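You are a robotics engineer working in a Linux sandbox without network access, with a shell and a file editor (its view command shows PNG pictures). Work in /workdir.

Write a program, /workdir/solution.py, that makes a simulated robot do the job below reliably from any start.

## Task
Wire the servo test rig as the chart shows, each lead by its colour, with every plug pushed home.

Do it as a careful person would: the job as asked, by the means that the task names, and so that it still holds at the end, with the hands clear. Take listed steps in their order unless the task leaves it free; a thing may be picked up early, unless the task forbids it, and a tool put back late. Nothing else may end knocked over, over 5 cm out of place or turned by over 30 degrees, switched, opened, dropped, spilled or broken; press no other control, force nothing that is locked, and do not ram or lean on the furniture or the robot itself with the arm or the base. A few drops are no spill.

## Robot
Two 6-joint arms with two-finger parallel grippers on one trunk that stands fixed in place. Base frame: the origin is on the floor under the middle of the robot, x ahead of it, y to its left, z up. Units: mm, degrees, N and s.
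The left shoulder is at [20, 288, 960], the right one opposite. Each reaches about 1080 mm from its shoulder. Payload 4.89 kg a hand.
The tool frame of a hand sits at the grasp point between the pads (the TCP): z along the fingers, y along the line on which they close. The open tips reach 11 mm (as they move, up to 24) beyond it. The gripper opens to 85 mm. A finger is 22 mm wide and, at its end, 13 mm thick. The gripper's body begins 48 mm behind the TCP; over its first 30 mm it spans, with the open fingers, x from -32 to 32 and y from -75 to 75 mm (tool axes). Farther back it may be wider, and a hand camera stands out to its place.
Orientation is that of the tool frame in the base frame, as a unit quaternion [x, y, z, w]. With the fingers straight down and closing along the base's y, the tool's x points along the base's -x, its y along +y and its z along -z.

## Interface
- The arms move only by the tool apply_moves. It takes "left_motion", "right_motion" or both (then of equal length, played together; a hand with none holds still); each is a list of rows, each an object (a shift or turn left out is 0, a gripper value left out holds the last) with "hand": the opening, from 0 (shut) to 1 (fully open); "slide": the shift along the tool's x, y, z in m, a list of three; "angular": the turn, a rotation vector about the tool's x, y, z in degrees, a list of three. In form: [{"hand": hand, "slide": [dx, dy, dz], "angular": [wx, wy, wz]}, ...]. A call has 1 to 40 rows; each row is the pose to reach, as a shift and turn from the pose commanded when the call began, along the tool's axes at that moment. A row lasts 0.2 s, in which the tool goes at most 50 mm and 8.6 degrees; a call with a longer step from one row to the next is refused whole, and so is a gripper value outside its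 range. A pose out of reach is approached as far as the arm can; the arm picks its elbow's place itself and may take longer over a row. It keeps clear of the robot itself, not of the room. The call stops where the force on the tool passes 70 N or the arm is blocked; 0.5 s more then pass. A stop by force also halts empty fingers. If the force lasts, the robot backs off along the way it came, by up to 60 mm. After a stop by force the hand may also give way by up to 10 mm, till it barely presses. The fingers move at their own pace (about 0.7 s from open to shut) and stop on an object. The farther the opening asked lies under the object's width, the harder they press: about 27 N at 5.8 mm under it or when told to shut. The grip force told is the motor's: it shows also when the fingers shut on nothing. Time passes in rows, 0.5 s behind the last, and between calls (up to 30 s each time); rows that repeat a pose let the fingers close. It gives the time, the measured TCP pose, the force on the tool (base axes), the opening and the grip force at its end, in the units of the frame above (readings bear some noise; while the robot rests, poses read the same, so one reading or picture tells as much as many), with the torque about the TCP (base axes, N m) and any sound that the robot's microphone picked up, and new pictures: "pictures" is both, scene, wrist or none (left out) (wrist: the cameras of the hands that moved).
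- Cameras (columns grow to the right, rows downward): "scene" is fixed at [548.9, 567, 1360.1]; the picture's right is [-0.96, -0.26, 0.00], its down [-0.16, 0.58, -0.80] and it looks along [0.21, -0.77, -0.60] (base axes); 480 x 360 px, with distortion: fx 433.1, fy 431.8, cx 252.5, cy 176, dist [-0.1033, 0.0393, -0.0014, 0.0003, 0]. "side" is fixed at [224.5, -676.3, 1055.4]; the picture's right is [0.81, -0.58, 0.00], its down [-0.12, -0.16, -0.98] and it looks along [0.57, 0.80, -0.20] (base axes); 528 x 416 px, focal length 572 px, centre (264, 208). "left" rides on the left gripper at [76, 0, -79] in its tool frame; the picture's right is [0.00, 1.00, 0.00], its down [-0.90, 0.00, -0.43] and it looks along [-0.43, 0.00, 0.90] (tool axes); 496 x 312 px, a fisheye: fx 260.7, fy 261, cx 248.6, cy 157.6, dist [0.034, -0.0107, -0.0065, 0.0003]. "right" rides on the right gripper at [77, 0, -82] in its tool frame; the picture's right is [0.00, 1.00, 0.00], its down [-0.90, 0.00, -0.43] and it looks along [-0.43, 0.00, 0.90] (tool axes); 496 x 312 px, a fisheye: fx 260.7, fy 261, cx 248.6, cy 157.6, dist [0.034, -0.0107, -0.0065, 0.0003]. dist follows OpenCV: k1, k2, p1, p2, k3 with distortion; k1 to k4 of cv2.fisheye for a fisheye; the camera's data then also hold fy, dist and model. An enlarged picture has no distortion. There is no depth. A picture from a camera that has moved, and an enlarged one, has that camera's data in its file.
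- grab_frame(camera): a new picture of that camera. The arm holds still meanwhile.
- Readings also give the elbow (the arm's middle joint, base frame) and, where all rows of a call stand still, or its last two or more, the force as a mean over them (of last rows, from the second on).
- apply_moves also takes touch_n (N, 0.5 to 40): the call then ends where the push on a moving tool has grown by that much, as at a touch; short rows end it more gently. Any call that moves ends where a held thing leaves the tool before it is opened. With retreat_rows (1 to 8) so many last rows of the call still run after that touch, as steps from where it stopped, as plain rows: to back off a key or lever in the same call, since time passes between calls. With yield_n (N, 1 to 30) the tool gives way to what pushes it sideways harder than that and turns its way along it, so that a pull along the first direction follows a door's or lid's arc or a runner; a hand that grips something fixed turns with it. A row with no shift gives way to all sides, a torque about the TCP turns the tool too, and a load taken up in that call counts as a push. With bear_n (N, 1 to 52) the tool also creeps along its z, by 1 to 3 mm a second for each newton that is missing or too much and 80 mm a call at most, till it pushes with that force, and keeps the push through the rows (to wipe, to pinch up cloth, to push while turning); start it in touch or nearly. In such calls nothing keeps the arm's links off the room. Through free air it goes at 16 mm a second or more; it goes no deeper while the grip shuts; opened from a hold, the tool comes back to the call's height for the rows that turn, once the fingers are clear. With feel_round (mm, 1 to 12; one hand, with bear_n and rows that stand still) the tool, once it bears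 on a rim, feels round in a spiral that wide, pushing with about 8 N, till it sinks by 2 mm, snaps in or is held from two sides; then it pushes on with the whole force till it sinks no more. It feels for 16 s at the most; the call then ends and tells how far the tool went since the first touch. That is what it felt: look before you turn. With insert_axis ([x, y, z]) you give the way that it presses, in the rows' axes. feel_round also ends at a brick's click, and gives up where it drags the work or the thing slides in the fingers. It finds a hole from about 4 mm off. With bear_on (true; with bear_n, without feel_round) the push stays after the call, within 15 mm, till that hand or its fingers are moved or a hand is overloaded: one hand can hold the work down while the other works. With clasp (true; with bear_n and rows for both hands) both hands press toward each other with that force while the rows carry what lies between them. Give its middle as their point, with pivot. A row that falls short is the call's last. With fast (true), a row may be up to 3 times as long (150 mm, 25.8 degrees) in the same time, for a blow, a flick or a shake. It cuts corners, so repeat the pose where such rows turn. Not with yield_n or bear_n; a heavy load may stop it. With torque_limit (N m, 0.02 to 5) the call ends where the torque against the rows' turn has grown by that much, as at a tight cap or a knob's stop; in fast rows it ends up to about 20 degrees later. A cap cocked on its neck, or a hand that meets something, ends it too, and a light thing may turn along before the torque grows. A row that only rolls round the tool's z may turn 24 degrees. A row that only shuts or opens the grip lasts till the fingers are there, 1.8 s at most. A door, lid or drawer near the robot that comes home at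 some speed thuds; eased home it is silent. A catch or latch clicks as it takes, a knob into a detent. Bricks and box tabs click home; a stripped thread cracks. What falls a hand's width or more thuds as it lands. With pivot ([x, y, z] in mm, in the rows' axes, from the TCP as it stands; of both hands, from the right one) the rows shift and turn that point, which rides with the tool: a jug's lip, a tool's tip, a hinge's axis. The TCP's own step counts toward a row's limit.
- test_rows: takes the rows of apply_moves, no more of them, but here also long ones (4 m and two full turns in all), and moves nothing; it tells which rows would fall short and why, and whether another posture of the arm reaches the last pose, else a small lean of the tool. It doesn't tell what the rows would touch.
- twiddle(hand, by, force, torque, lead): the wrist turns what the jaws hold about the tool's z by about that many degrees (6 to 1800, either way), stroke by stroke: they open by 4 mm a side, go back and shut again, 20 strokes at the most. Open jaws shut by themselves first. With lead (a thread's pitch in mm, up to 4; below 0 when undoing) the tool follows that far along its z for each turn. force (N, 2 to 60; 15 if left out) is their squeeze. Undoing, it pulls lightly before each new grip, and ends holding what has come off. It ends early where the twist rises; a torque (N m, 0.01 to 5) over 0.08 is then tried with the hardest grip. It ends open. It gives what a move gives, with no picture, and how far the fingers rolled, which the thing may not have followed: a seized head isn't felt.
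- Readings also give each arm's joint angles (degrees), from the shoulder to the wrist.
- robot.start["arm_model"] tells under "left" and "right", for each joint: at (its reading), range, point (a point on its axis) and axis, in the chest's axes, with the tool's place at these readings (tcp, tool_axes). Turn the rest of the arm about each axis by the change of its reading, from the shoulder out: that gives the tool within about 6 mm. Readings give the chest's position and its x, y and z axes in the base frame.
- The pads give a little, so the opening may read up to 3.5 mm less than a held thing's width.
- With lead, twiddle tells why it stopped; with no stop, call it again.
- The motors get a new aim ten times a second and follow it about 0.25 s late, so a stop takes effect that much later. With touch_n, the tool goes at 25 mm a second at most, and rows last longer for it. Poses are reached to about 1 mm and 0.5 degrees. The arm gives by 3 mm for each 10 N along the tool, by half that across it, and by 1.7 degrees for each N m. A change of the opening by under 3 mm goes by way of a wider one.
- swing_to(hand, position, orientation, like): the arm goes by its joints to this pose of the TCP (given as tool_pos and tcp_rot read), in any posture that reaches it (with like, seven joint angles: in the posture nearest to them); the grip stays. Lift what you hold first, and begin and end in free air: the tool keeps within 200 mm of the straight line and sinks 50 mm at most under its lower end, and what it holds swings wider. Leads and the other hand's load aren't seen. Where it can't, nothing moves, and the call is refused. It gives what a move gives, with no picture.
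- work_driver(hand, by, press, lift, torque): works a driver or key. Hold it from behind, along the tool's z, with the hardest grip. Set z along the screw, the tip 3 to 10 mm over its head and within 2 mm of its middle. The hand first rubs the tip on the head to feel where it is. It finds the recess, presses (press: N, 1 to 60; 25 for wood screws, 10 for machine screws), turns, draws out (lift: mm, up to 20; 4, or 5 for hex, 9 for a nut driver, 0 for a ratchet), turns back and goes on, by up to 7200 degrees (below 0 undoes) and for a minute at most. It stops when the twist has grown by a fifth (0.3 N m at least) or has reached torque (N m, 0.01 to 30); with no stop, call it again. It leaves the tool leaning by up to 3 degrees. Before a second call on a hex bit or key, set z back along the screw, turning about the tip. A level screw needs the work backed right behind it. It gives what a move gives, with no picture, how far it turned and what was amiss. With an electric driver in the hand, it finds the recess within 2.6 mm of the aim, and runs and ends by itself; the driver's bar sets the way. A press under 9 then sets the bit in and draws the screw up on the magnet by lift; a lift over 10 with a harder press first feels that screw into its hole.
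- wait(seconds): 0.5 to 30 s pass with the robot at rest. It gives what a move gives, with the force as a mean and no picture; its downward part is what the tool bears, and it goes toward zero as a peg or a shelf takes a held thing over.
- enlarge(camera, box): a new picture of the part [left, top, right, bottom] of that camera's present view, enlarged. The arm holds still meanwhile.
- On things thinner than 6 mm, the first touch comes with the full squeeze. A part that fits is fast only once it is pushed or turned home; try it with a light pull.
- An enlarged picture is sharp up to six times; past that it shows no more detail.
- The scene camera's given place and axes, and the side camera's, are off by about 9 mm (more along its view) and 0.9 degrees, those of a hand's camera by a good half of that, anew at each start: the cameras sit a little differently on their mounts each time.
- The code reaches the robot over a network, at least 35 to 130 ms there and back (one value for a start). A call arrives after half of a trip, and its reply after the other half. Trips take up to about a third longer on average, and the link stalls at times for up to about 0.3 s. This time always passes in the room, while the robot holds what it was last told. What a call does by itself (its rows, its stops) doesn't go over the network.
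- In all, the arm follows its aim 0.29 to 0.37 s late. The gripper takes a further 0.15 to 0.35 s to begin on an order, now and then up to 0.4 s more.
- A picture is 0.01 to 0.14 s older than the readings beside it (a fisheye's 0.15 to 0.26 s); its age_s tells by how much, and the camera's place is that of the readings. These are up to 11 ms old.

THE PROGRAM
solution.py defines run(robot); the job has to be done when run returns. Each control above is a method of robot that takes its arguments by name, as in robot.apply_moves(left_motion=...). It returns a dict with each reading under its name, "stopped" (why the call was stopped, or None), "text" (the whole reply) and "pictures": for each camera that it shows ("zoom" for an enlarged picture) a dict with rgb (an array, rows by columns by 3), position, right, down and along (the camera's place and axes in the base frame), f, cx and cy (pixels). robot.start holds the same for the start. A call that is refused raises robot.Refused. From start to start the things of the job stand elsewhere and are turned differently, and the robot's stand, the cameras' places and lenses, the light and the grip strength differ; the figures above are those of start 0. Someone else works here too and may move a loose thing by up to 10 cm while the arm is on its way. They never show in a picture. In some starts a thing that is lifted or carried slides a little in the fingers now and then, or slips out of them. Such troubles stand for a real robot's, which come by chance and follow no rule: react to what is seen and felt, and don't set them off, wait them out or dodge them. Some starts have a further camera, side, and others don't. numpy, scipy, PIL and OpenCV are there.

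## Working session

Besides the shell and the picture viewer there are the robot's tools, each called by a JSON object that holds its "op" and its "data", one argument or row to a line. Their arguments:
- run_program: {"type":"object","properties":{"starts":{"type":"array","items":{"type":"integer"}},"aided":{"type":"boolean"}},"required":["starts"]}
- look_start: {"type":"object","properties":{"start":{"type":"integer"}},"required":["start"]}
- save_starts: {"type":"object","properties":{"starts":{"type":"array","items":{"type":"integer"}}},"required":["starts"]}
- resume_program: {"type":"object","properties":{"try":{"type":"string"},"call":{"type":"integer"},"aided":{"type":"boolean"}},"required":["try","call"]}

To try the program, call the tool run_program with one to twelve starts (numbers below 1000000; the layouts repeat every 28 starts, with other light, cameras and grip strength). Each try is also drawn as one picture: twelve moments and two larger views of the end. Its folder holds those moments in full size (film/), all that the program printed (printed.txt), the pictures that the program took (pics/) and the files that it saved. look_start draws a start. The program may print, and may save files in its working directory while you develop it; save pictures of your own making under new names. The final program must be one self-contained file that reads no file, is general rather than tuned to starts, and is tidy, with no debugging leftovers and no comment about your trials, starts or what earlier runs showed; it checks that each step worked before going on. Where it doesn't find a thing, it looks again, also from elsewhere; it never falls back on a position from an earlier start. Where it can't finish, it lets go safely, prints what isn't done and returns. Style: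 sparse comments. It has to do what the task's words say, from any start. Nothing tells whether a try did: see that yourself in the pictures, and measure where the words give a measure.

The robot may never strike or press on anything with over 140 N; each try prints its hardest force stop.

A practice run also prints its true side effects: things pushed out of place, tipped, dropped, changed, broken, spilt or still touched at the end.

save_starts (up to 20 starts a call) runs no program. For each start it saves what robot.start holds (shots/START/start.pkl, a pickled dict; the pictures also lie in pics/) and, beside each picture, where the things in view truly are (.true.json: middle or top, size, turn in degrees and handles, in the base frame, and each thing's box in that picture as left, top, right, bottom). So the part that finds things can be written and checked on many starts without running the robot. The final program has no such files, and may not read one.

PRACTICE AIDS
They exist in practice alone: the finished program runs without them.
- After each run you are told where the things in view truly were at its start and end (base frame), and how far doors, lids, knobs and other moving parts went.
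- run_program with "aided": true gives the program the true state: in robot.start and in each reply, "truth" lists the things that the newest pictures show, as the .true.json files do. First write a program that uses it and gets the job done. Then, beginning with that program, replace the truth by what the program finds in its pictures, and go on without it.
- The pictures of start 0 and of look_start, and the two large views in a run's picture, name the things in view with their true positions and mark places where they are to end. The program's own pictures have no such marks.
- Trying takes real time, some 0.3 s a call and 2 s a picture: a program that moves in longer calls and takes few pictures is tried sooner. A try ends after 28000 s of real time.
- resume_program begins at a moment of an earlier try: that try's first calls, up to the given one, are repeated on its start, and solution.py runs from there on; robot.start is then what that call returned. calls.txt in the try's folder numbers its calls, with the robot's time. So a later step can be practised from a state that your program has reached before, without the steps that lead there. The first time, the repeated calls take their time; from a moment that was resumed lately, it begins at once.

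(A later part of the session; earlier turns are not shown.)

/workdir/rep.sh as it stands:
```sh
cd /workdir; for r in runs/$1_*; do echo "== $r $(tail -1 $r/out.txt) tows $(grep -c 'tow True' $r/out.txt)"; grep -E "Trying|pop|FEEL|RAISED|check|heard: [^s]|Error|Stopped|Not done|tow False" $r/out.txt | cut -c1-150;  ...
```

{"op": "run_program", "data": {
  "starts": [27,14,19,22,23,25,26,29,35,36,37,40],
  "aided": true
}}

```text
start 27: the program ran to its end; ended at 532 s after 327 calls; force stops 0; side effects: none; picture: runs/018_start27/film.png
truly, at the start (base frame, mm): white rig lead middle [698.0, 215.0, 745.0]; white rig plug middle [791.0, 243.0, 748.0], turned -94.0 degrees; white rig plug middle [787.0, 176.0, 748.0], turned -94.0 degrees; red rig lead middle [724.0, -5.0, 745.0]; red rig plug middle [786.0, 34.0, 748.0], turned -53.0 degrees; red rig plug middle [827.0, -20.0, 748.0], turned -53.0 degrees; yellow rig lead middle [661.0, -56.0, 745.0]; yellow rig plug middle [758.0, -39.0, 748.0], turned -100.0 degrees; yellow rig plug middle [746.0, -105.0, 748.0], turned -100.0 degrees; blue rig lead middle [723.0, -152.0, 745.0]; blue rig plug middle [816.0, -119.0, 748.0], turned -90.0 degrees; blue rig plug middle [816.0, -187.0, 748.0], turned -90.0 degrees; clear fan cover middle [743.0, -390.0, 753.0], turned 0.0 degrees
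truly, at the end (base frame, mm): white rig lead middle [764.0, 145.0, 757.0]; white rig plug middle [851.0, 211.0, 772.0], turned -90.0 degrees; white rig plug middle [850.0, 78.0, 772.0], turned -90.0 degrees; red rig lead middle [773.0, 122.0, 759.0]; red rig plug middle [851.0, 143.0, 772.0], turned -90.0 degrees; red rig plug middle [851.0, 40.0, 772.0], turned -90.0 degrees; yellow rig lead middle [761.0, -64.0, 758.0]; yellow rig plug middle [852.0, -38.0, 772.0], turned -90.0 degrees; yellow rig plug middle [852.0, -91.0, 772.0], turned -90.0 degrees; blue rig lead middle [761.0, -156.0, 758.0]; blue rig plug middle [852.0, -129.0, 772.0], turned -90.0 degrees; blue rig plug middle [852.0, -181.0, 772.0], turned -90.0 degrees; clear fan cover middle [743.0, -390.0, 753.0], turned 0.0 degrees
home 8 setbacks 1 t 532

start 14: the program ran to its end; ended at 547 s after 351 calls; force stops 0; side effects: none; picture: runs/018_start14/film.png
truly, at the start (base frame, mm): white rig lead middle [727.0, 253.0, 745.0]; white rig plug middle [801.0, 315.0, 748.0], turned -70.0 degrees; white rig plug middle [824.0, 251.0, 748.0], turned -71.0 degrees; red rig lead middle [728.0, 142.0, 745.0]; red rig plug middle [801.0, 206.0, 748.0], turned -69.0 degrees; red rig plug middle [825.0, 142.0, 748.0], turned -69.0 degrees; yellow rig lead middle [686.0, 59.0, 745.0]; yellow rig plug middle [786.0, 58.0, 748.0], turned -110.0 degrees; yellow rig plug middle [762.0, -5.0, 748.0], turned -111.0 degrees; blue rig lead middle [698.0, -95.0, 745.0]; blue rig plug middle [797.0, -84.0, 748.0], turned -103.0 degrees; blue rig plug middle [781.0, -150.0, 748.0], turned -103.0 degrees; clear fan cover middle [743.0, -290.0, 753.0], turned 0.0 degrees
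truly, at the end (base frame, mm): white rig lead middle [764.0, 246.0, 759.0]; white rig plug middle [851.0, 312.0, 772.0], turned -90.0 degrees; white rig plug middle [851.0, 178.0, 772.0], turned -90.0 degrees; red rig lead middle [762.0, 190.0, 758.0]; red rig plug middle [851.0, 243.0, 772.0], turned -90.0 degrees; red rig plug middle [851.0, 140.0, 772.0], turned -90.0 degrees; yellow rig lead middle [761.0, 36.0, 758.0]; yellow rig plug middle [853.0, 62.0, 772.0], turned -90.0 degrees; yellow rig plug middle [853.0, 9.0, 772.0], turned -90.0 degrees; blue rig lead middle [761.0, -54.0, 758.0]; blue rig plug middle [853.0, -29.0, 772.0], turned -90.0 degrees; blue rig plug middle [853.0, -81.0, 772.0], turned -90.0 degrees; clear fan cover middle [743.0, -290.0, 753.0], turned 0.0 degrees
home 8 setbacks 1 t 547

start 19: the program ran to its end; ended at 545 s after 325 calls; force stops 0; side effects: none; picture: runs/018_start19/film.png
truly, at the start (base frame, mm): white rig lead middle [643.0, 81.0, 745.0]; white rig plug middle [712.0, 150.0, 748.0], turned -66.0 degrees; white rig plug middle [740.0, 88.0, 748.0], turned -66.0 degrees; red rig lead middle [738.0, -6.0, 745.0]; red rig plug middle [819.0, 48.0, 748.0], turned -77.0 degrees; red rig plug middle [834.0, -18.0, 748.0], turned -77.0 degrees; yellow rig lead middle [648.0, -144.0, 745.0]; yellow rig plug middle [717.0, -74.0, 748.0], turned -65.0 degrees; yellow rig plug middle [746.0, -135.0, 748.0], turned -65.0 degrees; blue rig lead middle [624.0, -237.0, 745.0]; blue rig plug middle [711.0, -189.0, 748.0], turned -81.0 degrees; blue rig plug middle [721.0, -257.0, 748.0], turned -81.0 degrees; clear fan cover middle [743.0, -440.0, 753.0], turned 0.0 degrees; white cover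 spacer middle [898.0, -375.0, 758.0], turned 180.0 degrees; white cover spacer middle [898.0, -425.0, 758.0], turned 180.0 degrees; white cover spacer middle [898.0, -475.0, 758.0], turned 180.0 degrees
truly, at the end (base frame, mm): white rig lead middle [766.0, 97.0, 760.0]; white rig plug middle [851.0, 162.0, 772.0], turned -90.0 degrees; white rig plug middle [851.0, 28.0, 772.0], turned -90.0 degrees; red rig lead middle [762.0, 41.0, 758.0]; red rig plug middle [851.0, 93.0, 772.0], turned -90.0 degrees; red rig plug middle [851.0, -10.0, 772.0], turned -90.0 degrees; yellow rig lead middle [761.0, -116.0, 758.0]; yellow rig plug middle [852.0, -88.0, 772.0], turned -90.0 degrees; yellow rig plug middle [852.0, -141.0, 772.0], turned -90.0 degrees; blue rig lead middle [761.0, -205.0, 758.0]; blue rig plug middle [852.0, -180.0, 772.0], turned -90.0 degrees; blue rig plug middle [852.0, -231.0, 772.0], turned -90.0 degrees; clear fan cover middle [743.0, -440.0, 753.0], turned 0.0 degrees
home 8 setbacks 1 t 545

start 22: the program ran to its end; ended at 546 s after 326 calls; force stops 0; side effects: none; picture: runs/018_start22/film.png
truly, at the start (base frame, mm): white rig lead middle [694.0, 149.0, 745.0]; white rig plug middle [776.0, 202.0, 748.0], turned -77.0 degrees; white rig plug middle [790.0, 136.0, 748.0], turned -77.0 degrees; red rig lead middle [712.0, 59.0, 745.0]; red rig plug middle [803.0, 95.0, 748.0], turned -88.0 degrees; red rig plug middle [804.0, 27.0, 748.0], turned -88.0 degrees; yellow rig lead middle [658.0, -18.0, 745.0]; yellow rig plug middle [756.0, -12.0, 748.0], turned -107.0 degrees; yellow rig plug middle [737.0, -77.0, 748.0], turned -107.0 degrees; blue rig lead middle [692.0, -170.0, 745.0]; blue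 rig plug middle [788.0, -145.0, 748.0], turned -95.0 degrees; blue rig plug middle [781.0, -213.0, 748.0], turned -95.0 degrees; clear fan cover middle [743.0, -390.0, 753.0], turned 0.0 degrees; white cover spacer middle [898.0, -325.0, 758.0], turned 180.0 degrees; white cover spacer middle [898.0, -375.0, 758.0], turned 180.0 degrees; white cover spacer middle [898.0, -425.0, 758.0], turned 180.0 degrees
truly, at the end (base frame, mm): white rig lead middle [767.0, 136.0, 760.0]; white rig plug middle [851.0, 212.0, 772.0], turned -90.0 degrees; white rig plug middle [851.0, 78.0, 772.0], turned -90.0 degrees; red rig lead middle [762.0, 92.0, 757.0]; red rig plug middle [851.0, 143.0, 772.0], turned -90.0 degrees; red rig plug middle [851.0, 40.0, 772.0], turned -91.0 degrees; yellow rig lead middle [761.0, -65.0, 758.0]; yellow rig plug middle [852.0, -38.0, 772.0], turned -90.0 degrees; yellow rig plug middle [852.0, -91.0, 772.0], turned -90.0 degrees; blue rig lead middle [761.0, -155.0, 758.0]; blue rig plug middle [852.0, -129.0, 772.0], turned -90.0 degrees; blue rig plug middle [852.0, -181.0, 772.0], turned -90.0 degrees; clear fan cover middle [743.0, -390.0, 753.0], turned 0.0 degrees
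home 8 setbacks 1 t 546

start 23: the program ran to its end; ended at 890 s after 525 calls; force stops 0; side effects: none; picture: runs/018_start23/film.png
truly, at the start (base frame, mm): white rig lead middle [733.0, 174.0, 745.0]; white rig plug middle [820.0, 218.0, 748.0], turned -84.0 degrees; white rig plug middle [828.0, 150.0, 748.0], turned -84.0 degrees; red rig lead middle [717.0, 32.0, 746.0]; red rig plug middle [799.0, 81.0, 748.0], turned -78.0 degrees; red rig plug middle [814.0, 16.0, 748.0], turned -82.0 degrees; yellow rig lead middle [713.0, -27.0, 746.0]; yellow rig plug middle [811.0, -34.0, 748.0], turned -116.0 degrees; yellow rig plug middle [783.0, -96.0, 748.0], turned -114.0 degrees; blue rig lead middle [659.0, -196.0, 745.0]; blue rig plug middle [749.0, -156.0, 748.0], turned -86.0 degrees; blue rig plug middle [754.0, -223.0, 748.0], turned -86.0 degrees; clear fan cover middle [743.0, -390.0, 753.0], turned 0.0 degrees; white cover spacer middle [898.0, -325.0, 758.0], turned 180.0 degrees
truly, at the end (base frame, mm): white rig lead middle [764.0, 145.0, 757.0]; white rig plug middle [851.0, 212.0, 772.0], turned -90.0 degrees; white rig plug middle [851.0, 78.0, 772.0], turned -90.0 degrees; red rig lead middle [762.0, 93.0, 758.0]; red rig plug middle [851.0, 143.0, 772.0], turned -90.0 degrees; red rig plug middle [850.0, 40.0, 773.0], turned -90.0 degrees; yellow rig lead middle [762.0, -58.0, 757.0]; yellow rig plug middle [852.0, -38.0, 772.0], turned -90.0 degrees; yellow rig plug middle [852.0, -91.0, 772.0], turned -90.0 degrees; blue rig lead middle [761.0, -154.0, 758.0]; blue rig plug middle [853.0, -129.0, 772.0], turned -90.0 degrees; blue rig plug middle [852.0, -181.0, 772.0], turned -90.0 degrees; clear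 fan cover middle [743.0, -390.0, 753.0], turned 0.0 degrees
home 8 setbacks 8 t 890

start 25: the program ran to its end; ended at 490 s after 316 calls; force stops 0; side effects: none; picture: runs/018_start25/film.png
truly, at the start (base frame, mm): white rig lead middle [716.0, 216.0, 745.0]; white rig plug middle [812.0, 228.0, 748.0], turned -104.0 degrees; white rig plug middle [796.0, 162.0, 748.0], turned -104.0 degrees; red rig lead middle [651.0, 62.0, 745.0]; red rig plug middle [748.0, 70.0, 748.0], turned -106.0 degrees; red rig plug middle [729.0, 4.0, 748.0], turned -106.0 degrees; yellow rig lead middle [719.0, -57.0, 745.0]; yellow rig plug middle [809.0, -16.0, 748.0], turned -86.0 degrees; yellow rig plug middle [814.0, -84.0, 748.0], turned -86.0 degrees; blue rig lead middle [689.0, -267.0, 745.0]; blue rig plug middle [756.0, -194.0, 748.0], turned -63.0 degrees; blue rig plug middle [787.0, -255.0, 748.0], turned -63.0 degrees
truly, at the end (base frame, mm): white rig lead middle [764.0, 145.0, 757.0]; white rig plug middle [851.0, 212.0, 772.0], turned -90.0 degrees; white rig plug middle [851.0, 77.0, 772.0], turned -90.0 degrees; red rig lead middle [762.0, 91.0, 757.0]; red rig plug middle [851.0, 143.0, 772.0], turned -90.0 degrees; red rig plug middle [851.0, 39.0, 772.0], turned -89.0 degrees; yellow rig lead middle [761.0, -66.0, 758.0]; yellow rig plug middle [853.0, -38.0, 772.0], turned -90.0 degrees; yellow rig plug middle [853.0, -92.0, 772.0], turned -90.0 degrees; blue rig lead middle [761.0, -155.0, 757.0]; blue rig plug middle [852.0, -130.0, 772.0], turned -90.0 degrees; blue rig plug middle [852.0, -181.0, 772.0], turned -90.0 degrees; clear fan cover middle [743.0, -390.0, 753.0], turned 0.0 degrees
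home 8 setbacks 0 t 490

start 26: the program ran to its end; ended at 471 s after 293 calls; force stops 0; side effects: none; picture: runs/018_start26/film.png
truly, at the start (base frame, mm): white rig lead middle [675.0, 155.0, 745.0]; white rig plug middle [768.0, 183.0, 748.0], turned -94.0 degrees; white rig plug middle [764.0, 115.0, 748.0], turned -94.0 degrees; red rig lead middle [742.0, 41.0, 745.0]; red rig plug middle [835.0, 70.0, 748.0], turned -93.0 degrees; red rig plug middle [831.0, 3.0, 748.0], turned -93.0 degrees; yellow rig lead middle [698.0, -107.0, 745.0]; yellow rig plug middle [789.0, -70.0, 748.0], turned -88.0 degrees; yellow rig plug middle [791.0, -138.0, 748.0], turned -88.0 degrees; blue rig lead middle [683.0, -252.0, 745.0]; blue rig plug middle [782.0, -248.0, 748.0], turned -108.0 degrees; blue rig plug middle [762.0, -313.0, 748.0], turned -108.0 degrees; clear fan cover middle [743.0, -440.0, 753.0], turned 0.0 degrees
truly, at the end (base frame, mm): white rig lead middle [764.0, 94.0, 759.0]; white rig plug middle [851.0, 161.0, 772.0], turned -90.0 degrees; white rig plug middle [851.0, 28.0, 772.0], turned -90.0 degrees; red rig lead middle [762.0, 41.0, 757.0]; red rig plug middle [851.0, 93.0, 772.0], turned -90.0 degrees; red rig plug middle [851.0, -10.0, 772.0], turned -90.0 degrees; yellow rig lead middle [761.0, -115.0, 758.0]; yellow rig plug middle [852.0, -88.0, 772.0], turned -90.0 degrees; yellow rig plug middle [852.0, -141.0, 772.0], turned -90.0 degrees; blue rig lead middle [761.0, -205.0, 758.0]; blue rig plug middle [852.0, -179.0, 772.0], turned -90.0 degrees; blue rig plug middle [852.0, -231.0, 772.0], turned -90.0 degrees; clear fan cover middle [743.0, -440.0, 753.0], turned 0.0 degrees
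home 8 setbacks 0 t 471

start 29: the program ran to its end; ended at 561 s after 337 calls; force stops 0; side effects: none; picture: runs/018_start29/film.png
truly, at the start (base frame, mm): white rig lead middle [703.0, 169.0, 745.0]; white rig plug middle [800.0, 178.0, 748.0], turned -106.0 degrees; white rig plug middle [782.0, 112.0, 748.0], turned -106.0 degrees; red rig lead middle [704.0, -48.0, 745.0]; red rig plug middle [775.0, 18.0, 748.0], turned -67.0 degrees; red rig plug middle [802.0, -44.0, 748.0], turned -67.0 degrees; yellow rig lead middle [650.0, -133.0, 745.0]; yellow rig plug middle [742.0, -96.0, 748.0], turned -87.0 degrees; yellow rig plug middle [744.0, -163.0, 748.0], turned -88.0 degrees; blue rig lead middle [734.0, -251.0, 745.0]; blue rig plug middle [822.0, -205.0, 748.0], turned -83.0 degrees; blue rig plug middle [831.0, -273.0, 748.0], turned -83.0 degrees; clear fan cover middle [743.0, -440.0, 753.0], turned 0.0 degrees; white cover spacer middle [898.0, -375.0, 758.0], turned 180.0 degrees; white cover spacer middle [898.0, -425.0, 758.0], turned 180.0 degrees
truly, at the end (base frame, mm): white rig lead middle [764.0, 95.0, 757.0]; white rig plug middle [851.0, 161.0, 772.0], turned -90.0 degrees; white rig plug middle [851.0, 28.0, 772.0], turned -90.0 degrees; red rig lead middle [766.0, 51.0, 759.0]; red rig plug middle [851.0, 93.0, 772.0], turned -90.0 degrees; red rig plug middle [850.0, -10.0, 771.0], turned -90.0 degrees; yellow rig lead middle [761.0, -115.0, 758.0]; yellow rig plug middle [852.0, -88.0, 772.0], turned -90.0 degrees; yellow rig plug middle [852.0, -141.0, 772.0], turned -90.0 degrees; blue rig lead middle [761.0, -204.0, 758.0]; blue rig plug middle [852.0, -179.0, 772.0], turned -90.0 degrees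; blue rig plug middle [852.0, -231.0, 772.0], turned -90.0 degrees; clear fan cover middle [743.0, -440.0, 753.0], turned 0.0 degrees
home 8 setbacks 2 t 561

start 35: the program ran to its end; ended at 556 s after 354 calls; force stops 0; side effects: none; picture: runs/018_start35/film.png
truly, at the start (base frame, mm): white rig lead middle [630.0, 161.0, 745.0]; white rig plug middle [723.0, 190.0, 748.0], turned -93.0 degrees; white rig plug middle [719.0, 122.0, 748.0], turned -93.0 degrees; red rig lead middle [735.0, 156.0, 749.0]; red rig plug middle [826.0, 184.0, 748.0], turned -93.0 degrees; red rig plug middle [822.0, 117.0, 748.0], turned -93.0 degrees; yellow rig lead middle [737.0, 53.0, 745.0]; yellow rig plug middle [833.0, 31.0, 748.0], turned -123.0 degrees; yellow rig plug middle [796.0, -26.0, 748.0], turned -123.0 degrees; blue rig lead middle [718.0, -154.0, 745.0]; blue rig plug middle [814.0, -132.0, 748.0], turned -97.0 degrees; blue rig plug middle [806.0, -199.0, 748.0], turned -97.0 degrees; clear fan cover middle [743.0, -340.0, 753.0], turned 0.0 degrees
truly, at the end (base frame, mm): white rig lead middle [765.0, 203.0, 759.0]; white rig plug middle [851.0, 262.0, 772.0], turned -90.0 degrees; white rig plug middle [851.0, 128.0, 772.0], turned -90.0 degrees; red rig lead middle [763.0, 141.0, 757.0]; red rig plug middle [851.0, 193.0, 772.0], turned -90.0 degrees; red rig plug middle [851.0, 90.0, 772.0], turned -90.0 degrees; yellow rig lead middle [761.0, -16.0, 758.0]; yellow rig plug middle [853.0, 12.0, 772.0], turned -90.0 degrees; yellow rig plug middle [853.0, -41.0, 772.0], turned -90.0 degrees; blue rig lead middle [761.0, -105.0, 758.0]; blue rig plug middle [853.0, -79.0, 772.0], turned -90.0 degrees; blue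 rig plug middle [853.0, -131.0, 772.0], turned -90.0 degrees; clear fan cover middle [743.0, -340.0, 753.0], turned 0.0 degrees
home 8 setbacks 2 t 556

start 36: the program ran to its end; ended at 567 s after 345 calls; force stops 0; side effects: none; picture: runs/018_start36/film.png
truly, at the start (base frame, mm): white rig lead middle [666.0, 257.0, 745.0]; white rig plug middle [751.0, 304.0, 748.0], turned -81.0 degrees; white rig plug middle [762.0, 238.0, 748.0], turned -83.0 degrees; red rig lead middle [735.0, 187.0, 745.0]; red rig plug middle [830.0, 196.0, 748.0], turned -107.0 degrees; red rig plug middle [815.0, 130.0, 748.0], turned -105.0 degrees; yellow rig lead middle [739.0, -4.0, 750.0]; yellow rig plug middle [807.0, 68.0, 748.0], turned -66.0 degrees; yellow rig plug middle [835.0, 7.0, 748.0], turned -66.0 degrees; blue rig lead middle [655.0, -37.0, 745.0]; blue rig plug middle [755.0, -37.0, 748.0], turned -110.0 degrees; blue rig plug middle [732.0, -101.0, 748.0], turned -110.0 degrees; clear fan cover middle [743.0, -290.0, 753.0], turned 0.0 degrees; white cover spacer middle [898.0, -225.0, 758.0], turned 180.0 degrees; white cover spacer middle [898.0, -275.0, 758.0], turned 180.0 degrees; white cover spacer middle [898.0, -325.0, 758.0], turned 180.0 degrees
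truly, at the end (base frame, mm): white rig lead middle [766.0, 243.0, 759.0]; white rig plug middle [851.0, 311.0, 772.0], turned -90.0 degrees; white rig plug middle [851.0, 177.0, 772.0], turned -90.0 degrees; red rig lead middle [762.0, 191.0, 758.0]; red rig plug middle [851.0, 243.0, 772.0], turned -90.0 degrees; red rig plug middle [851.0, 140.0, 772.0], turned -90.0 degrees; yellow rig lead middle [762.0, 31.0, 760.0]; yellow rig plug middle [853.0, 62.0, 772.0], turned -90.0 degrees; yellow rig plug middle [853.0, 9.0, 772.0], turned -90.0 degrees; blue rig lead middle [761.0, -55.0, 758.0]; blue rig plug middle [853.0, -29.0, 772.0], turned -90.0 degrees; blue rig plug middle [853.0, -82.0, 772.0], turned -90.0 degrees; clear fan cover middle [743.0, -290.0, 753.0], turned 0.0 degrees
home 8 setbacks 1 t 567

start 37: the program ran to its end; ended at 472 s after 283 calls; force stops 0; side effects: none; picture: runs/018_start37/film.png
truly, at the start (base frame, mm): white rig lead middle [710.0, 161.0, 745.0]; white rig plug middle [807.0, 152.0, 748.0], turned -116.0 degrees; white rig plug middle [778.0, 91.0, 748.0], turned -116.0 degrees; red rig lead middle [651.0, -93.0, 745.0]; red rig plug middle [728.0, -33.0, 748.0], turned -72.0 degrees; red rig plug middle [748.0, -98.0, 748.0], turned -72.0 degrees; yellow rig lead middle [736.0, -98.0, 745.0]; yellow rig plug middle [829.0, -65.0, 748.0], turned -91.0 degrees; yellow rig plug middle [828.0, -133.0, 748.0], turned -91.0 degrees; blue rig lead middle [688.0, -234.0, 745.0]; blue rig plug middle [787.0, -246.0, 748.0], turned -117.0 degrees; blue rig plug middle [756.0, -307.0, 748.0], turned -117.0 degrees; clear fan cover middle [743.0, -440.0, 753.0], turned 0.0 degrees; white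 cover spacer middle [898.0, -375.0, 758.0], turned 180.0 degrees; white cover spacer middle [898.0, -425.0, 758.0], turned 180.0 degrees; white cover spacer middle [898.0, -475.0, 758.0], turned 180.0 degrees
truly, at the end (base frame, mm): white rig lead middle [764.0, 95.0, 757.0]; white rig plug middle [851.0, 161.0, 772.0], turned -90.0 degrees; white rig plug middle [851.0, 27.0, 772.0], turned -90.0 degrees; red rig lead middle [762.0, 42.0, 758.0]; red rig plug middle [851.0, 93.0, 772.0], turned -90.0 degrees; red rig plug middle [851.0, -10.0, 772.0], turned -90.0 degrees; yellow rig lead middle [761.0, -116.0, 758.0]; yellow rig plug middle [853.0, -88.0, 772.0], turned -90.0 degrees; yellow rig plug middle [852.0, -141.0, 772.0], turned -90.0 degrees; blue rig lead middle [761.0, -205.0, 758.0]; blue rig plug middle [852.0, -179.0, 772.0], turned -90.0 degrees; blue rig plug middle [852.0, -231.0, 772.0], turned -90.0 degrees; clear fan cover middle [743.0, -440.0, 753.0], turned 0.0 degrees
home 8 setbacks 0 t 472

start 40: the program ran to its end; ended at 1504 s after 1063 calls; force stops 0; side effects: none; picture: runs/018_start40/film.png
truly, at the start (base frame, mm): white rig lead middle [634.0, 50.0, 745.0]; white rig plug middle [723.0, 89.0, 748.0], turned -87.0 degrees; white rig plug middle [727.0, 21.0, 748.0], turned -87.0 degrees; red rig lead middle [713.0, 50.0, 751.0]; red rig plug middle [800.0, 91.0, 748.0], turned -87.0 degrees; red rig plug middle [804.0, 23.0, 748.0], turned -87.0 degrees; yellow rig lead middle [659.0, -135.0, 745.0]; yellow rig plug middle [737.0, -75.0, 748.0], turned -73.0 degrees; yellow rig plug middle [758.0, -140.0, 748.0], turned -73.0 degrees; blue rig lead middle [669.0, -231.0, 745.0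]; blue rig plug middle [768.0, -229.0, 748.0], turned -109.0 degrees; blue rig plug middle [746.0, -293.0, 748.0], turned -109.0 degrees; clear fan cover middle [743.0, -440.0, 753.0], turned 0.0 degrees; white cover spacer middle [898.0, -375.0, 758.0], turned 180.0 degrees; white cover spacer middle [898.0, -425.0, 758.0], turned 180.0 degrees
truly, at the end (base frame, mm): white rig lead middle [689.0, 156.0, 751.0]; white rig plug middle [851.0, 162.0, 772.0], turned -90.0 degrees; white rig plug middle [595.0, 130.0, 664.0], turned -173.0 degrees; red rig lead middle [763.0, 40.0, 760.0]; red rig plug middle [851.0, 93.0, 772.0], turned -90.0 degrees; red rig plug middle [851.0, -10.0, 771.0], turned -90.0 degrees; yellow rig lead middle [761.0, -116.0, 758.0]; yellow rig plug middle [853.0, -88.0, 772.0], turned -90.0 degrees; yellow rig plug middle [852.0, -141.0, 772.0], turned -90.0 degrees; blue rig lead middle [761.0, -205.0, 758.0]; blue rig plug middle [852.0, -179.0, 772.0], turned -90.0 degrees; blue rig plug middle [852.0, -232.0, 772.0], turned -90.0 degrees; clear fan cover middle [743.0, -440.0, 753.0], turned 0.0 degrees
home 7 setbacks 12 t 1504
```

```bash
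cd /workdir && sh rep.sh 018; grep -vE "gap|heard: snap|push_home|pick held|slip" runs/018_start40/out.txt | cut -c1-170 | sed -n '14,75p'
```

```text
== runs/018_start14 END [351 t=547] [0, 1, 2, 3, 5, 6, 7, 8] tows 1
     check [107 t=174] [ -21.3 -110.8   20.4] F[-0.7 -0.5  0.2] w16.0  
     check [108 t=175] [ -20.2 -110.7   20.9] F[-13.5  -2.4   3.3] w16.0  
== runs/018_start19 END [325 t=545] [0, 1, 2, 3, 5, 6, 7, 8] tows 1
== runs/018_start22 END [326 t=546] [0, 1, 2, 3, 5, 6, 7, 8] tows 1
== runs/018_start23 END [525 t=890] [0, 1, 2, 3, 5, 6, 7, 8] tows 4
Trying again: something lies on the red cable.
Trying again: the red plug does not sit right in the fingers.
Trying again: the red plug does not sit right in the fingers.
Trying again: the fingers met something beside the red plug.
     check [514 t=872] [-22.8 -58.4  22. ] F[-0.6 -0.2  1. ] w15.9  
     check [515 t=874] [-20.5 -58.4  22.3] F[-10.1   0.    2. ] w15.9  
   slip 4.2 true[-1.5 -0.1  1.8] yaw+0 tilt79
   slip 5.0 true[-1.9 -0.1  2.8] yaw+0 tilt77
== runs/018_start25 END [316 t=490] [0, 1, 2, 3, 5, 6, 7, 8] tows 0
     check [100 t=163] [ -20.9 -200.3   22.3] F[-1.4  2.3  0.1] w16.1  
     check [101 t=164] [ -20.5 -200.3   22.5] F[-17.2   0.7   2.4] w16.1  
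     check [293 t=454] [-20.9  20.2  20.4] F[-0.5  2.7  0. ] w16.2  
     check [294 t=456] [-20.6  20.1  20.8] F[-12.3   5.9   1.9] w16.2  
== runs/018_start26 END [293 t=471] [0, 1, 2, 3, 5, 6, 7, 8] tows 0
== runs/018_start27 END [327 t=532] [0, 1, 2, 3, 5, 6, 7, 8] tows 1
== runs/018_start29 END [337 t=561] [0, 1, 2, 3, 5, 6, 7, 8] tows 1
Trying again: the red plug is not held by its flanks.
== runs/018_start35 END [354 t=556] [0, 1, 2, 3, 5, 6, 7, 8] tows 2
== runs/018_start36 END [345 t=567] [0, 1, 2, 3, 5, 6, 7, 8] tows 1
== runs/018_start37 END [283 t=472] [0, 1, 2, 3, 5, 6, 7, 8] tows 0
== runs/018_start40 END [1063 t=1504] [0, 1, 3, 5, 6, 7, 8] tows 1
     check [202 t=323] [-20.3  20.2  22.8] F[ 0.7 -3.1  0.3] w15.8  
     check [203 t=325] [-19.9  19.9  23. ] F[-13.2   1.3   4.4] w15.8  
Trying again: something lies on the white cable.
Trying again: no white plug is where one was seen.
Trying again: no white plug is where one was seen.
Trying again: no white plug is where one was seen.
Trying again: no white plug is where one was seen.
Trying again: no white plug is where one was seen.
Trying again: no white plug is where one was seen.
Trying again: no white plug is where one was seen.
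   tow False
Trying again: no white plug is where one was seen.
Trying again: no white plug is where one was seen.
Trying again: no white plug is where one was seen.
Not done: the white lead is not in PAD.
survey [172 t=280] r(-61,121|2 s0.90) w(-134,50|3 s0.87 HEM cr nose) r(-57,53|2 s0.80) w(-138,119|3 s0.67 HEM cr nose)
  examine [178 t=286] left r(-58,53|3 s0.92) -> POWER true[-0.5 -0.4 -0.7] yaw-0 tilt90
     pick [186 t=298] [-68.   53.   -3.7] F[0.  0.2 0.1] w16.0  
     check [202 t=323] [-20.3  20.2  22.8] F[ 0.7 -3.1  0.3] w15.8  
     check [203 t=325] [-19.9  19.9  23. ] F[-13.2   1.3   4.4] w15.8  
survey [214 t=340] w(-138,119|3 s0.95 cr) w(-134,51|3 s0.92) r(-60,121|17 s0.91)
  examine [222 t=352] left r(-60,121|16 s0.92) -> SUPPLY OUT true[-0.6  0.1  0.1] yaw+0 tilt90
     pick [230 t=364] [-69.1 118.1  -1.5] F[ 0.5 -0.1 -0.2] w16.0  
survey [248 t=392] w(-137,119|2 s0.92 cr) w(-134,50|3 s0.89 HEM cr)
  examine [255 t=401] left w(-139,119|3 s0.88 cr) -> JOYSTICK OUT true[-0.3 -0.2 -0.2] yaw-0 tilt90
     pick [263 t=413] [-149.   117.6    1.2] F[ 0.2 -0.1 -0.8] w16.0  
survey [283 t=447] w(-134,51|1 s0.77 HEM cr)
  examine [289 t=455] left w(-134,51|2 s0.71 HEM cr) -> PAD true[-0.7 -0.3 -0.1] yaw-0 tilt90
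   plan_tow pinch [-168.9   51.3  -23.9] -13 end [-217.5   62.9  -23.9] -10
     tow [295 t=467] [-170.    50.5   -2.3] F[0.3 0.5 1.5] w15.0 stopped in row 10 (left hand): the force on the tool changed by as muc 
Trying again: something lies on the white cable.
survey [304 t=481] w(-130,48|134 s0.45 HEM cr nose)
  examine [310 t=489] left w(-131,49|-44 s0.70 HEM cr nose) -> PAD true[-0.9 -0.4  0.2] yaw+0 tilt90
   plan_tow pinch [-171.6  100.8  -24.2] -67 end [-234.1  132.5  -24.2] -36
     tow [317 t=503] [-171.2  101.7   -5.3] F[-0.6 -0.2  0.2] w2.3  
   tow True
survey [329 t=526] 
survey [341 t=548] 
survey [372 t=591] w(-77,-128|-6 s0.36 HEM cr)
Trying again: no white plug is where one was seen.
survey [390 t=611] 
survey [402 t=629] 
survey [433 t=672] w(-77,-129|-6 s0.36 HEM cr)
Trying again: no white plug is where one was seen.
survey [452 t=691] 
survey [462 t=708] 
survey [495 t=753] w(-77,-129|-7 s0.33 HEM cr nose)
Trying again: no white plug is where one was seen.
survey [515 t=774] 
survey [525 t=790] 
survey [556 t=833] 
survey [587 t=876] w(-88,-129|9 s0.37 HEM cr nose) w(-124,-60|-1 s0.34 HEM cr nose)
Trying again: no white plug is where one was seen.
survey [607 t=898] 
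survey [618 t=915] 
survey [650 t=959] w(-79,-129|-6 s0.38 HEM cr nose)
Trying again: no white plug is where one was seen.
survey [670 t=980] 
survey [679 t=995] 
survey [710 t=1037] w(-76,-129|-7 s0.35 HEM cr nose)
Trying again: no white plug is where one was seen.
survey [729 t=1058] 
survey [739 t=1073] 
survey [772 t=1119] w(-77,-129|-7 s0.37 HEM cr)
Trying again: no white plug is where one was seen.
survey [792 t=1140] 
survey [802 t=1156] 
survey [831 t=1194] w(-78,-129|-7 s0.40 HEM cr)
  examine [839 t=1200] right w(-88,-129|-171 s0.34 HEM cr nose) -> PAD true[-125.  -301.6   57.4] yaw+171 tilt90
   tow False
survey [847 t=1212] 
survey [858 t=1230] 
survey [887 t=1270] w(-78,-129|-6 s0.37 HEM cr nose)
Trying again: no white plug is where one was seen.
survey [907 t=1291] 
survey [917 t=1308] 
survey [948 t=1350] w(-77,-129|-8 s0.39 HEM cr)
```

```bash
cd /workdir && grep -vE "gap|heard: snap|push_home" runs/018_start23/out.txt | cut -c1-190
```

```text
RIG [862.9  20.  772.3] -0.1 [-10.3   4.9   1.9   0.2  -0.1  -0.1] [-2.2 -1.4  4.1  0.2  0.3  0.3] {0: 'white', 2: 'white', 1: 'red', 3: 'red', 5: 'yellow', 6: 'yellow', 7: 'blue', 8: 'blue'
survey [45 t=77] b(-114,-175|4 s0.95) b(-110,-243|3 s0.93) w(-40,197|6 s0.92) w(-34,129|5 s0.90) y(-80,-114|-23 s0.84) y(-52,-53|-24 s0.82) r(-62,60|11 s0.81) r(-48,-4|7 s0.78)
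  examine [50 t=84] right y(-80,-115|-23 s0.90) -> ELBOW IN true[-0.5 -0.5 -0.1] yaw-0 tilt90
     pick [56 t=96] [ -89.7 -110.7   -2.2] F[-0.3  0.3  0.4] w15.7  
   pick held [-5.2 -0.  23.4] true[-0.3 -0.7 -0.3] yaw+0 tilt90
   slip 0.3 true[-0.3 -0.2 -0.5] yaw+0 tilt90
survey [74 t=126] b(-114,-175|4 s0.93) w(-40,197|6 s0.93) b(-110,-243|3 s0.92) w(-34,129|6 s0.88) y(-51,-53|-26 s0.84) r(-62,60|11 s0.84) r(-48,-5|8 s0.77)
  examine [80 t=136] right y(-51,-53|-27 s0.92) -> CH 2 true[-0.5 -0.2 -0.1] yaw-0 tilt90
     pick [88 t=150] [-58.8 -50.2  -2.2] F[-1.   0.  -1.3] w15.9  
   pick held [-3.   0.  22.9] true[-0.2  0.5 -0.3] yaw-0 tilt90
   slip 0.4 true[ 0.2 -0.4  0.1] yaw-1 tilt90
survey [107 t=181] b(-115,-176|3 s0.92) w(-40,197|6 s0.91) b(-110,-244|2 s0.91) w(-34,129|5 s0.89) r(-21,-15|23 s0.82 cr) r(-61,58|21 s0.80)
  examine [113 t=190] right b(-114,-175|3 s0.93) -> ELBOW OUT true[-0.5 -0.3 -0. ] yaw+0 tilt90
     pick [121 t=202] [-123.7 -175.7   -3.3] F[0.4 0.7 0.1] w16.1  
   pick held [-4. -0. 22.] true[-0.1 -0.9 -0.3] yaw+0 tilt90
   slip 1.1 true[ 0.1  0.3 -0.5] yaw+0 tilt90
survey [138 t=232] b(-98,-247|-38 s0.94) w(-40,197|6 s0.93) w(-34,130|6 s0.89) r(-20,-15|23 s0.87 cr) r(-61,58|21 s0.80)
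  examine [145 t=242] right b(-97,-247|-38 s0.95) -> WRIST IN true[-0.1  0.1  0. ] yaw+0 tilt90
     pick [153 t=256] [-104.2 -242.4   -2.8] F[-0.5 -0.3 -0.2] w16.0  
   pick held [-3.4 -0.  22.3] true[-0.1  0.1 -0.3] yaw+1 tilt90
   slip 0.2 true[-0.4 -0.3  0.1] yaw+0 tilt90
survey [171 t=286] w(-40,197|6 s0.94) w(-34,129|5 s0.89) r(-20,-14|23 s0.82 cr) r(-61,58|20 s0.79)
  examine [176 t=291] left w(-34,130|6 s0.87) -> PAD true[ 0.1 -0.5 -0. ] yaw-0 tilt90
     pick [184 t=304] [-43.4 128.1  -2. ] F[ 0.5 -0.7  0.7] w16.1  
   pick held [-4.4  0.  23.4] true[ 0.1  1.1 -0.3] yaw+0 tilt90
   slip 0.4 true[ 0.  -0.4 -0.7] yaw-1 tilt90
survey [202 t=335] r(-20,-14|23 s0.89 HEM cr) w(-39,194|23 s0.84) r(-61,58|20 s0.71 HEM cr nose) w(-23,-35|1 s0.38 HEM cr nose)
  examine [208 t=344] left w(-39,195|23 s0.90) -> JOYSTICK OUT true[-0.3  0.1 -0. ] yaw+1 tilt90
     pick [216 t=358] [-47.5 191.5  -1.6] F[-1.2  0.1  0.4] w16.0  
   pick held [-3.5  0.  23.6] true[-0.3  0.7 -0.3] yaw+1 tilt90
   slip 0.0 true[-0.4 -0.3 -0.3] yaw+0 tilt90
survey [233 t=385] r(-20,-14|23 s0.85 cr) r(-62,59|19 s0.62 HEM cr nose)
  examine [241 t=396] left r(-62,59|21 s0.77 HEM cr nose) -> SUPPLY OUT true[-0.5 -0.2 -0.3] yaw+0 tilt90
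   plan_tow pinch [-101.3   43.7  -24.1] 22 end [-147.8   25.4  -24.1] 22
     tow [246 t=409] [-99.6  44.2  -5.4] F[ 0.4 -0.4  0.7] w2.4  
   tow True
survey [259 t=431] r(-23,-14|21 s0.87 cr) r(-106,47|35 s0.83 cr nose)
  examine [267 t=442] left r(-106,48|36 s0.92 cr nose) -> SUPPLY OUT true[-0.4  0.4 -0.1] yaw+1 tilt90
     pick [275 t=456] [-113.3   44.     1.7] F[-0.1 -0.2  1.2] w16.1  
   pick held [-2.5 -0.  26.8] true[-0.4 -0.8 -0.3] yaw+0 tilt90
   slip 0.9 true[-0.5  0.1 -0.2] yaw+0 tilt89
survey [293 t=488] r(-20,-11|18 s0.79)
  examine [299 t=497] left r(-21,-13|19 s0.93 cr nose) -> POWER true[-1.8  0.9  3.3] yaw-1 tilt71
   plan_tow pinch [-46.6 -21.3 -23.7] 16 end [-64.9 -13.1 -23.7] -3
     tow [304 t=507] [-45.9 -21.7   0.1] F[ 0.1 -0.6  0.6] w15.0 stopped in row 8 (left hand): the force on the tool changed by as much 
Trying again: something lies on the red cable.
survey [314 t=522] r(-20,-12|19 s0.79 cr)
  examine [321 t=532] left r(-21,-14|19 s0.94 cr nose) -> POWER true[-1.9  0.7  3.4] yaw-0 tilt71
   plan_tow pinch [-46.7 -22.1 -23.8] 18 end [-65.2 -14.7 -23.8] -2
     tow [328 t=546] [-47.1 -23.3  -4.3] F[-2.2 -1.9  2.7] w6.8  
   tow True
survey [340 t=566] r(-34,-21|0 s0.79 cr)
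  examine [348 t=579] left r(-34,-22|-2 s0.96 cr) -> POWER true[-1.1 -0.2  1.5] yaw+1 tilt79
     pick [356 t=591] [-44.4 -21.5   1.7] F[ 0.6 -0.1  1.4] w15.8  
   pick held [-4.2 -0.  27.1] true[-1.  -1.2  1.7] yaw+1 tilt79
   slip 4.2 true[-1.5 -0.1  1.8] yaw+0 tilt79
Trying again: the red plug does not sit right in the fingers.
survey [370 t=617] r(-36,-28|-4 s0.84 HEM cr nose)
  examine [377 t=627] left r(-36,-27|-7 s0.90 cr) -> POWER true[-1.1 -0.5  2.6] yaw+1 tilt76
     pick [385 t=641] [-44.9 -26.2   1.7] F[0.8 0.  0.5] w15.9  
   pick held [-3.1 -0.  26.9] true[-1.3 -0.7  2.7] yaw+1 tilt76
   slip 5.0 true[-1.9 -0.1  2.8] yaw+0 tilt77
Trying again: the red plug does not sit right in the fingers.
survey [400 t=667] r(-40,-38|-9 s0.83 cr nose)
  examine [407 t=677] left r(-40,-36|-14 s0.92 cr) -> POWER true[-2.  -1.   2.3] yaw+0 tilt75
     pick [414 t=688] [-49.1 -35.3  14.5] F[ 0.  -0.4  3.1] w22.5 stopped in row 6 (left hand): the force on the tool changed by as much 
Trying again: the fingers met something beside the red plug.
survey [424 t=703] r(-42,-42|-19 s0.74 HEM cr nose)
  examine [432 t=715] left r(-43,-44|-18 s0.90 HEM cr nose) -> POWER true[-2.2 -0.5  2.8] yaw+0 tilt76
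   plan_tow pinch [-151.4   17.2  -24.2] -79 end [-168.2  105.6  -24.2] -53
     tow [437 t=729] [-150.3   17.1   -6. ] F[-0.4  0.5  0.6] w2.8  
   tow True
survey [450 t=754] r(-112,-9|-74 s0.75 HEM cr)
  examine [458 t=765] left r(-112,-10|-74 s0.75 HEM cr) -> POWER true[-1.   0.   0.9] yaw+0 tilt86
   plan_tow pinch [-121.9   21.7  -24.3] -70 end [-182.7   56.4  -24.3] -37
     tow [464 t=781] [-121.7   21.9   -5.4] F[ 0.4 -0.2 -0.2] w1.3  
   tow True
survey [476 t=803] r(-168,26|-76 s0.87)
  examine [482 t=811] left r(-169,26|-75 s0.96) -> POWER true[-0.3 -0.5  0.2] yaw-1 tilt87
     pick [488 t=824] [-170.7   34.3   -0.7] F[-0.2 -0.2 -0.2] w16.2  
   pick held [-3.4 -0.  24.5] true[-1.  -1.   0.7] yaw+1 tilt87
   slip 0.4 true[-0.4  0.3  0.2] yaw-0 tilt87
     check [514 t=872] [-22.8 -58.4  22. ] F[-0.6 -0.2  1. ] w15.9  
     check [515 t=874] [-20.5 -58.4  22.3] F[-10.1   0.    2. ] w15.9  
END [525 t=890] [0, 1, 2, 3, 5, 6, 7, 8]
```

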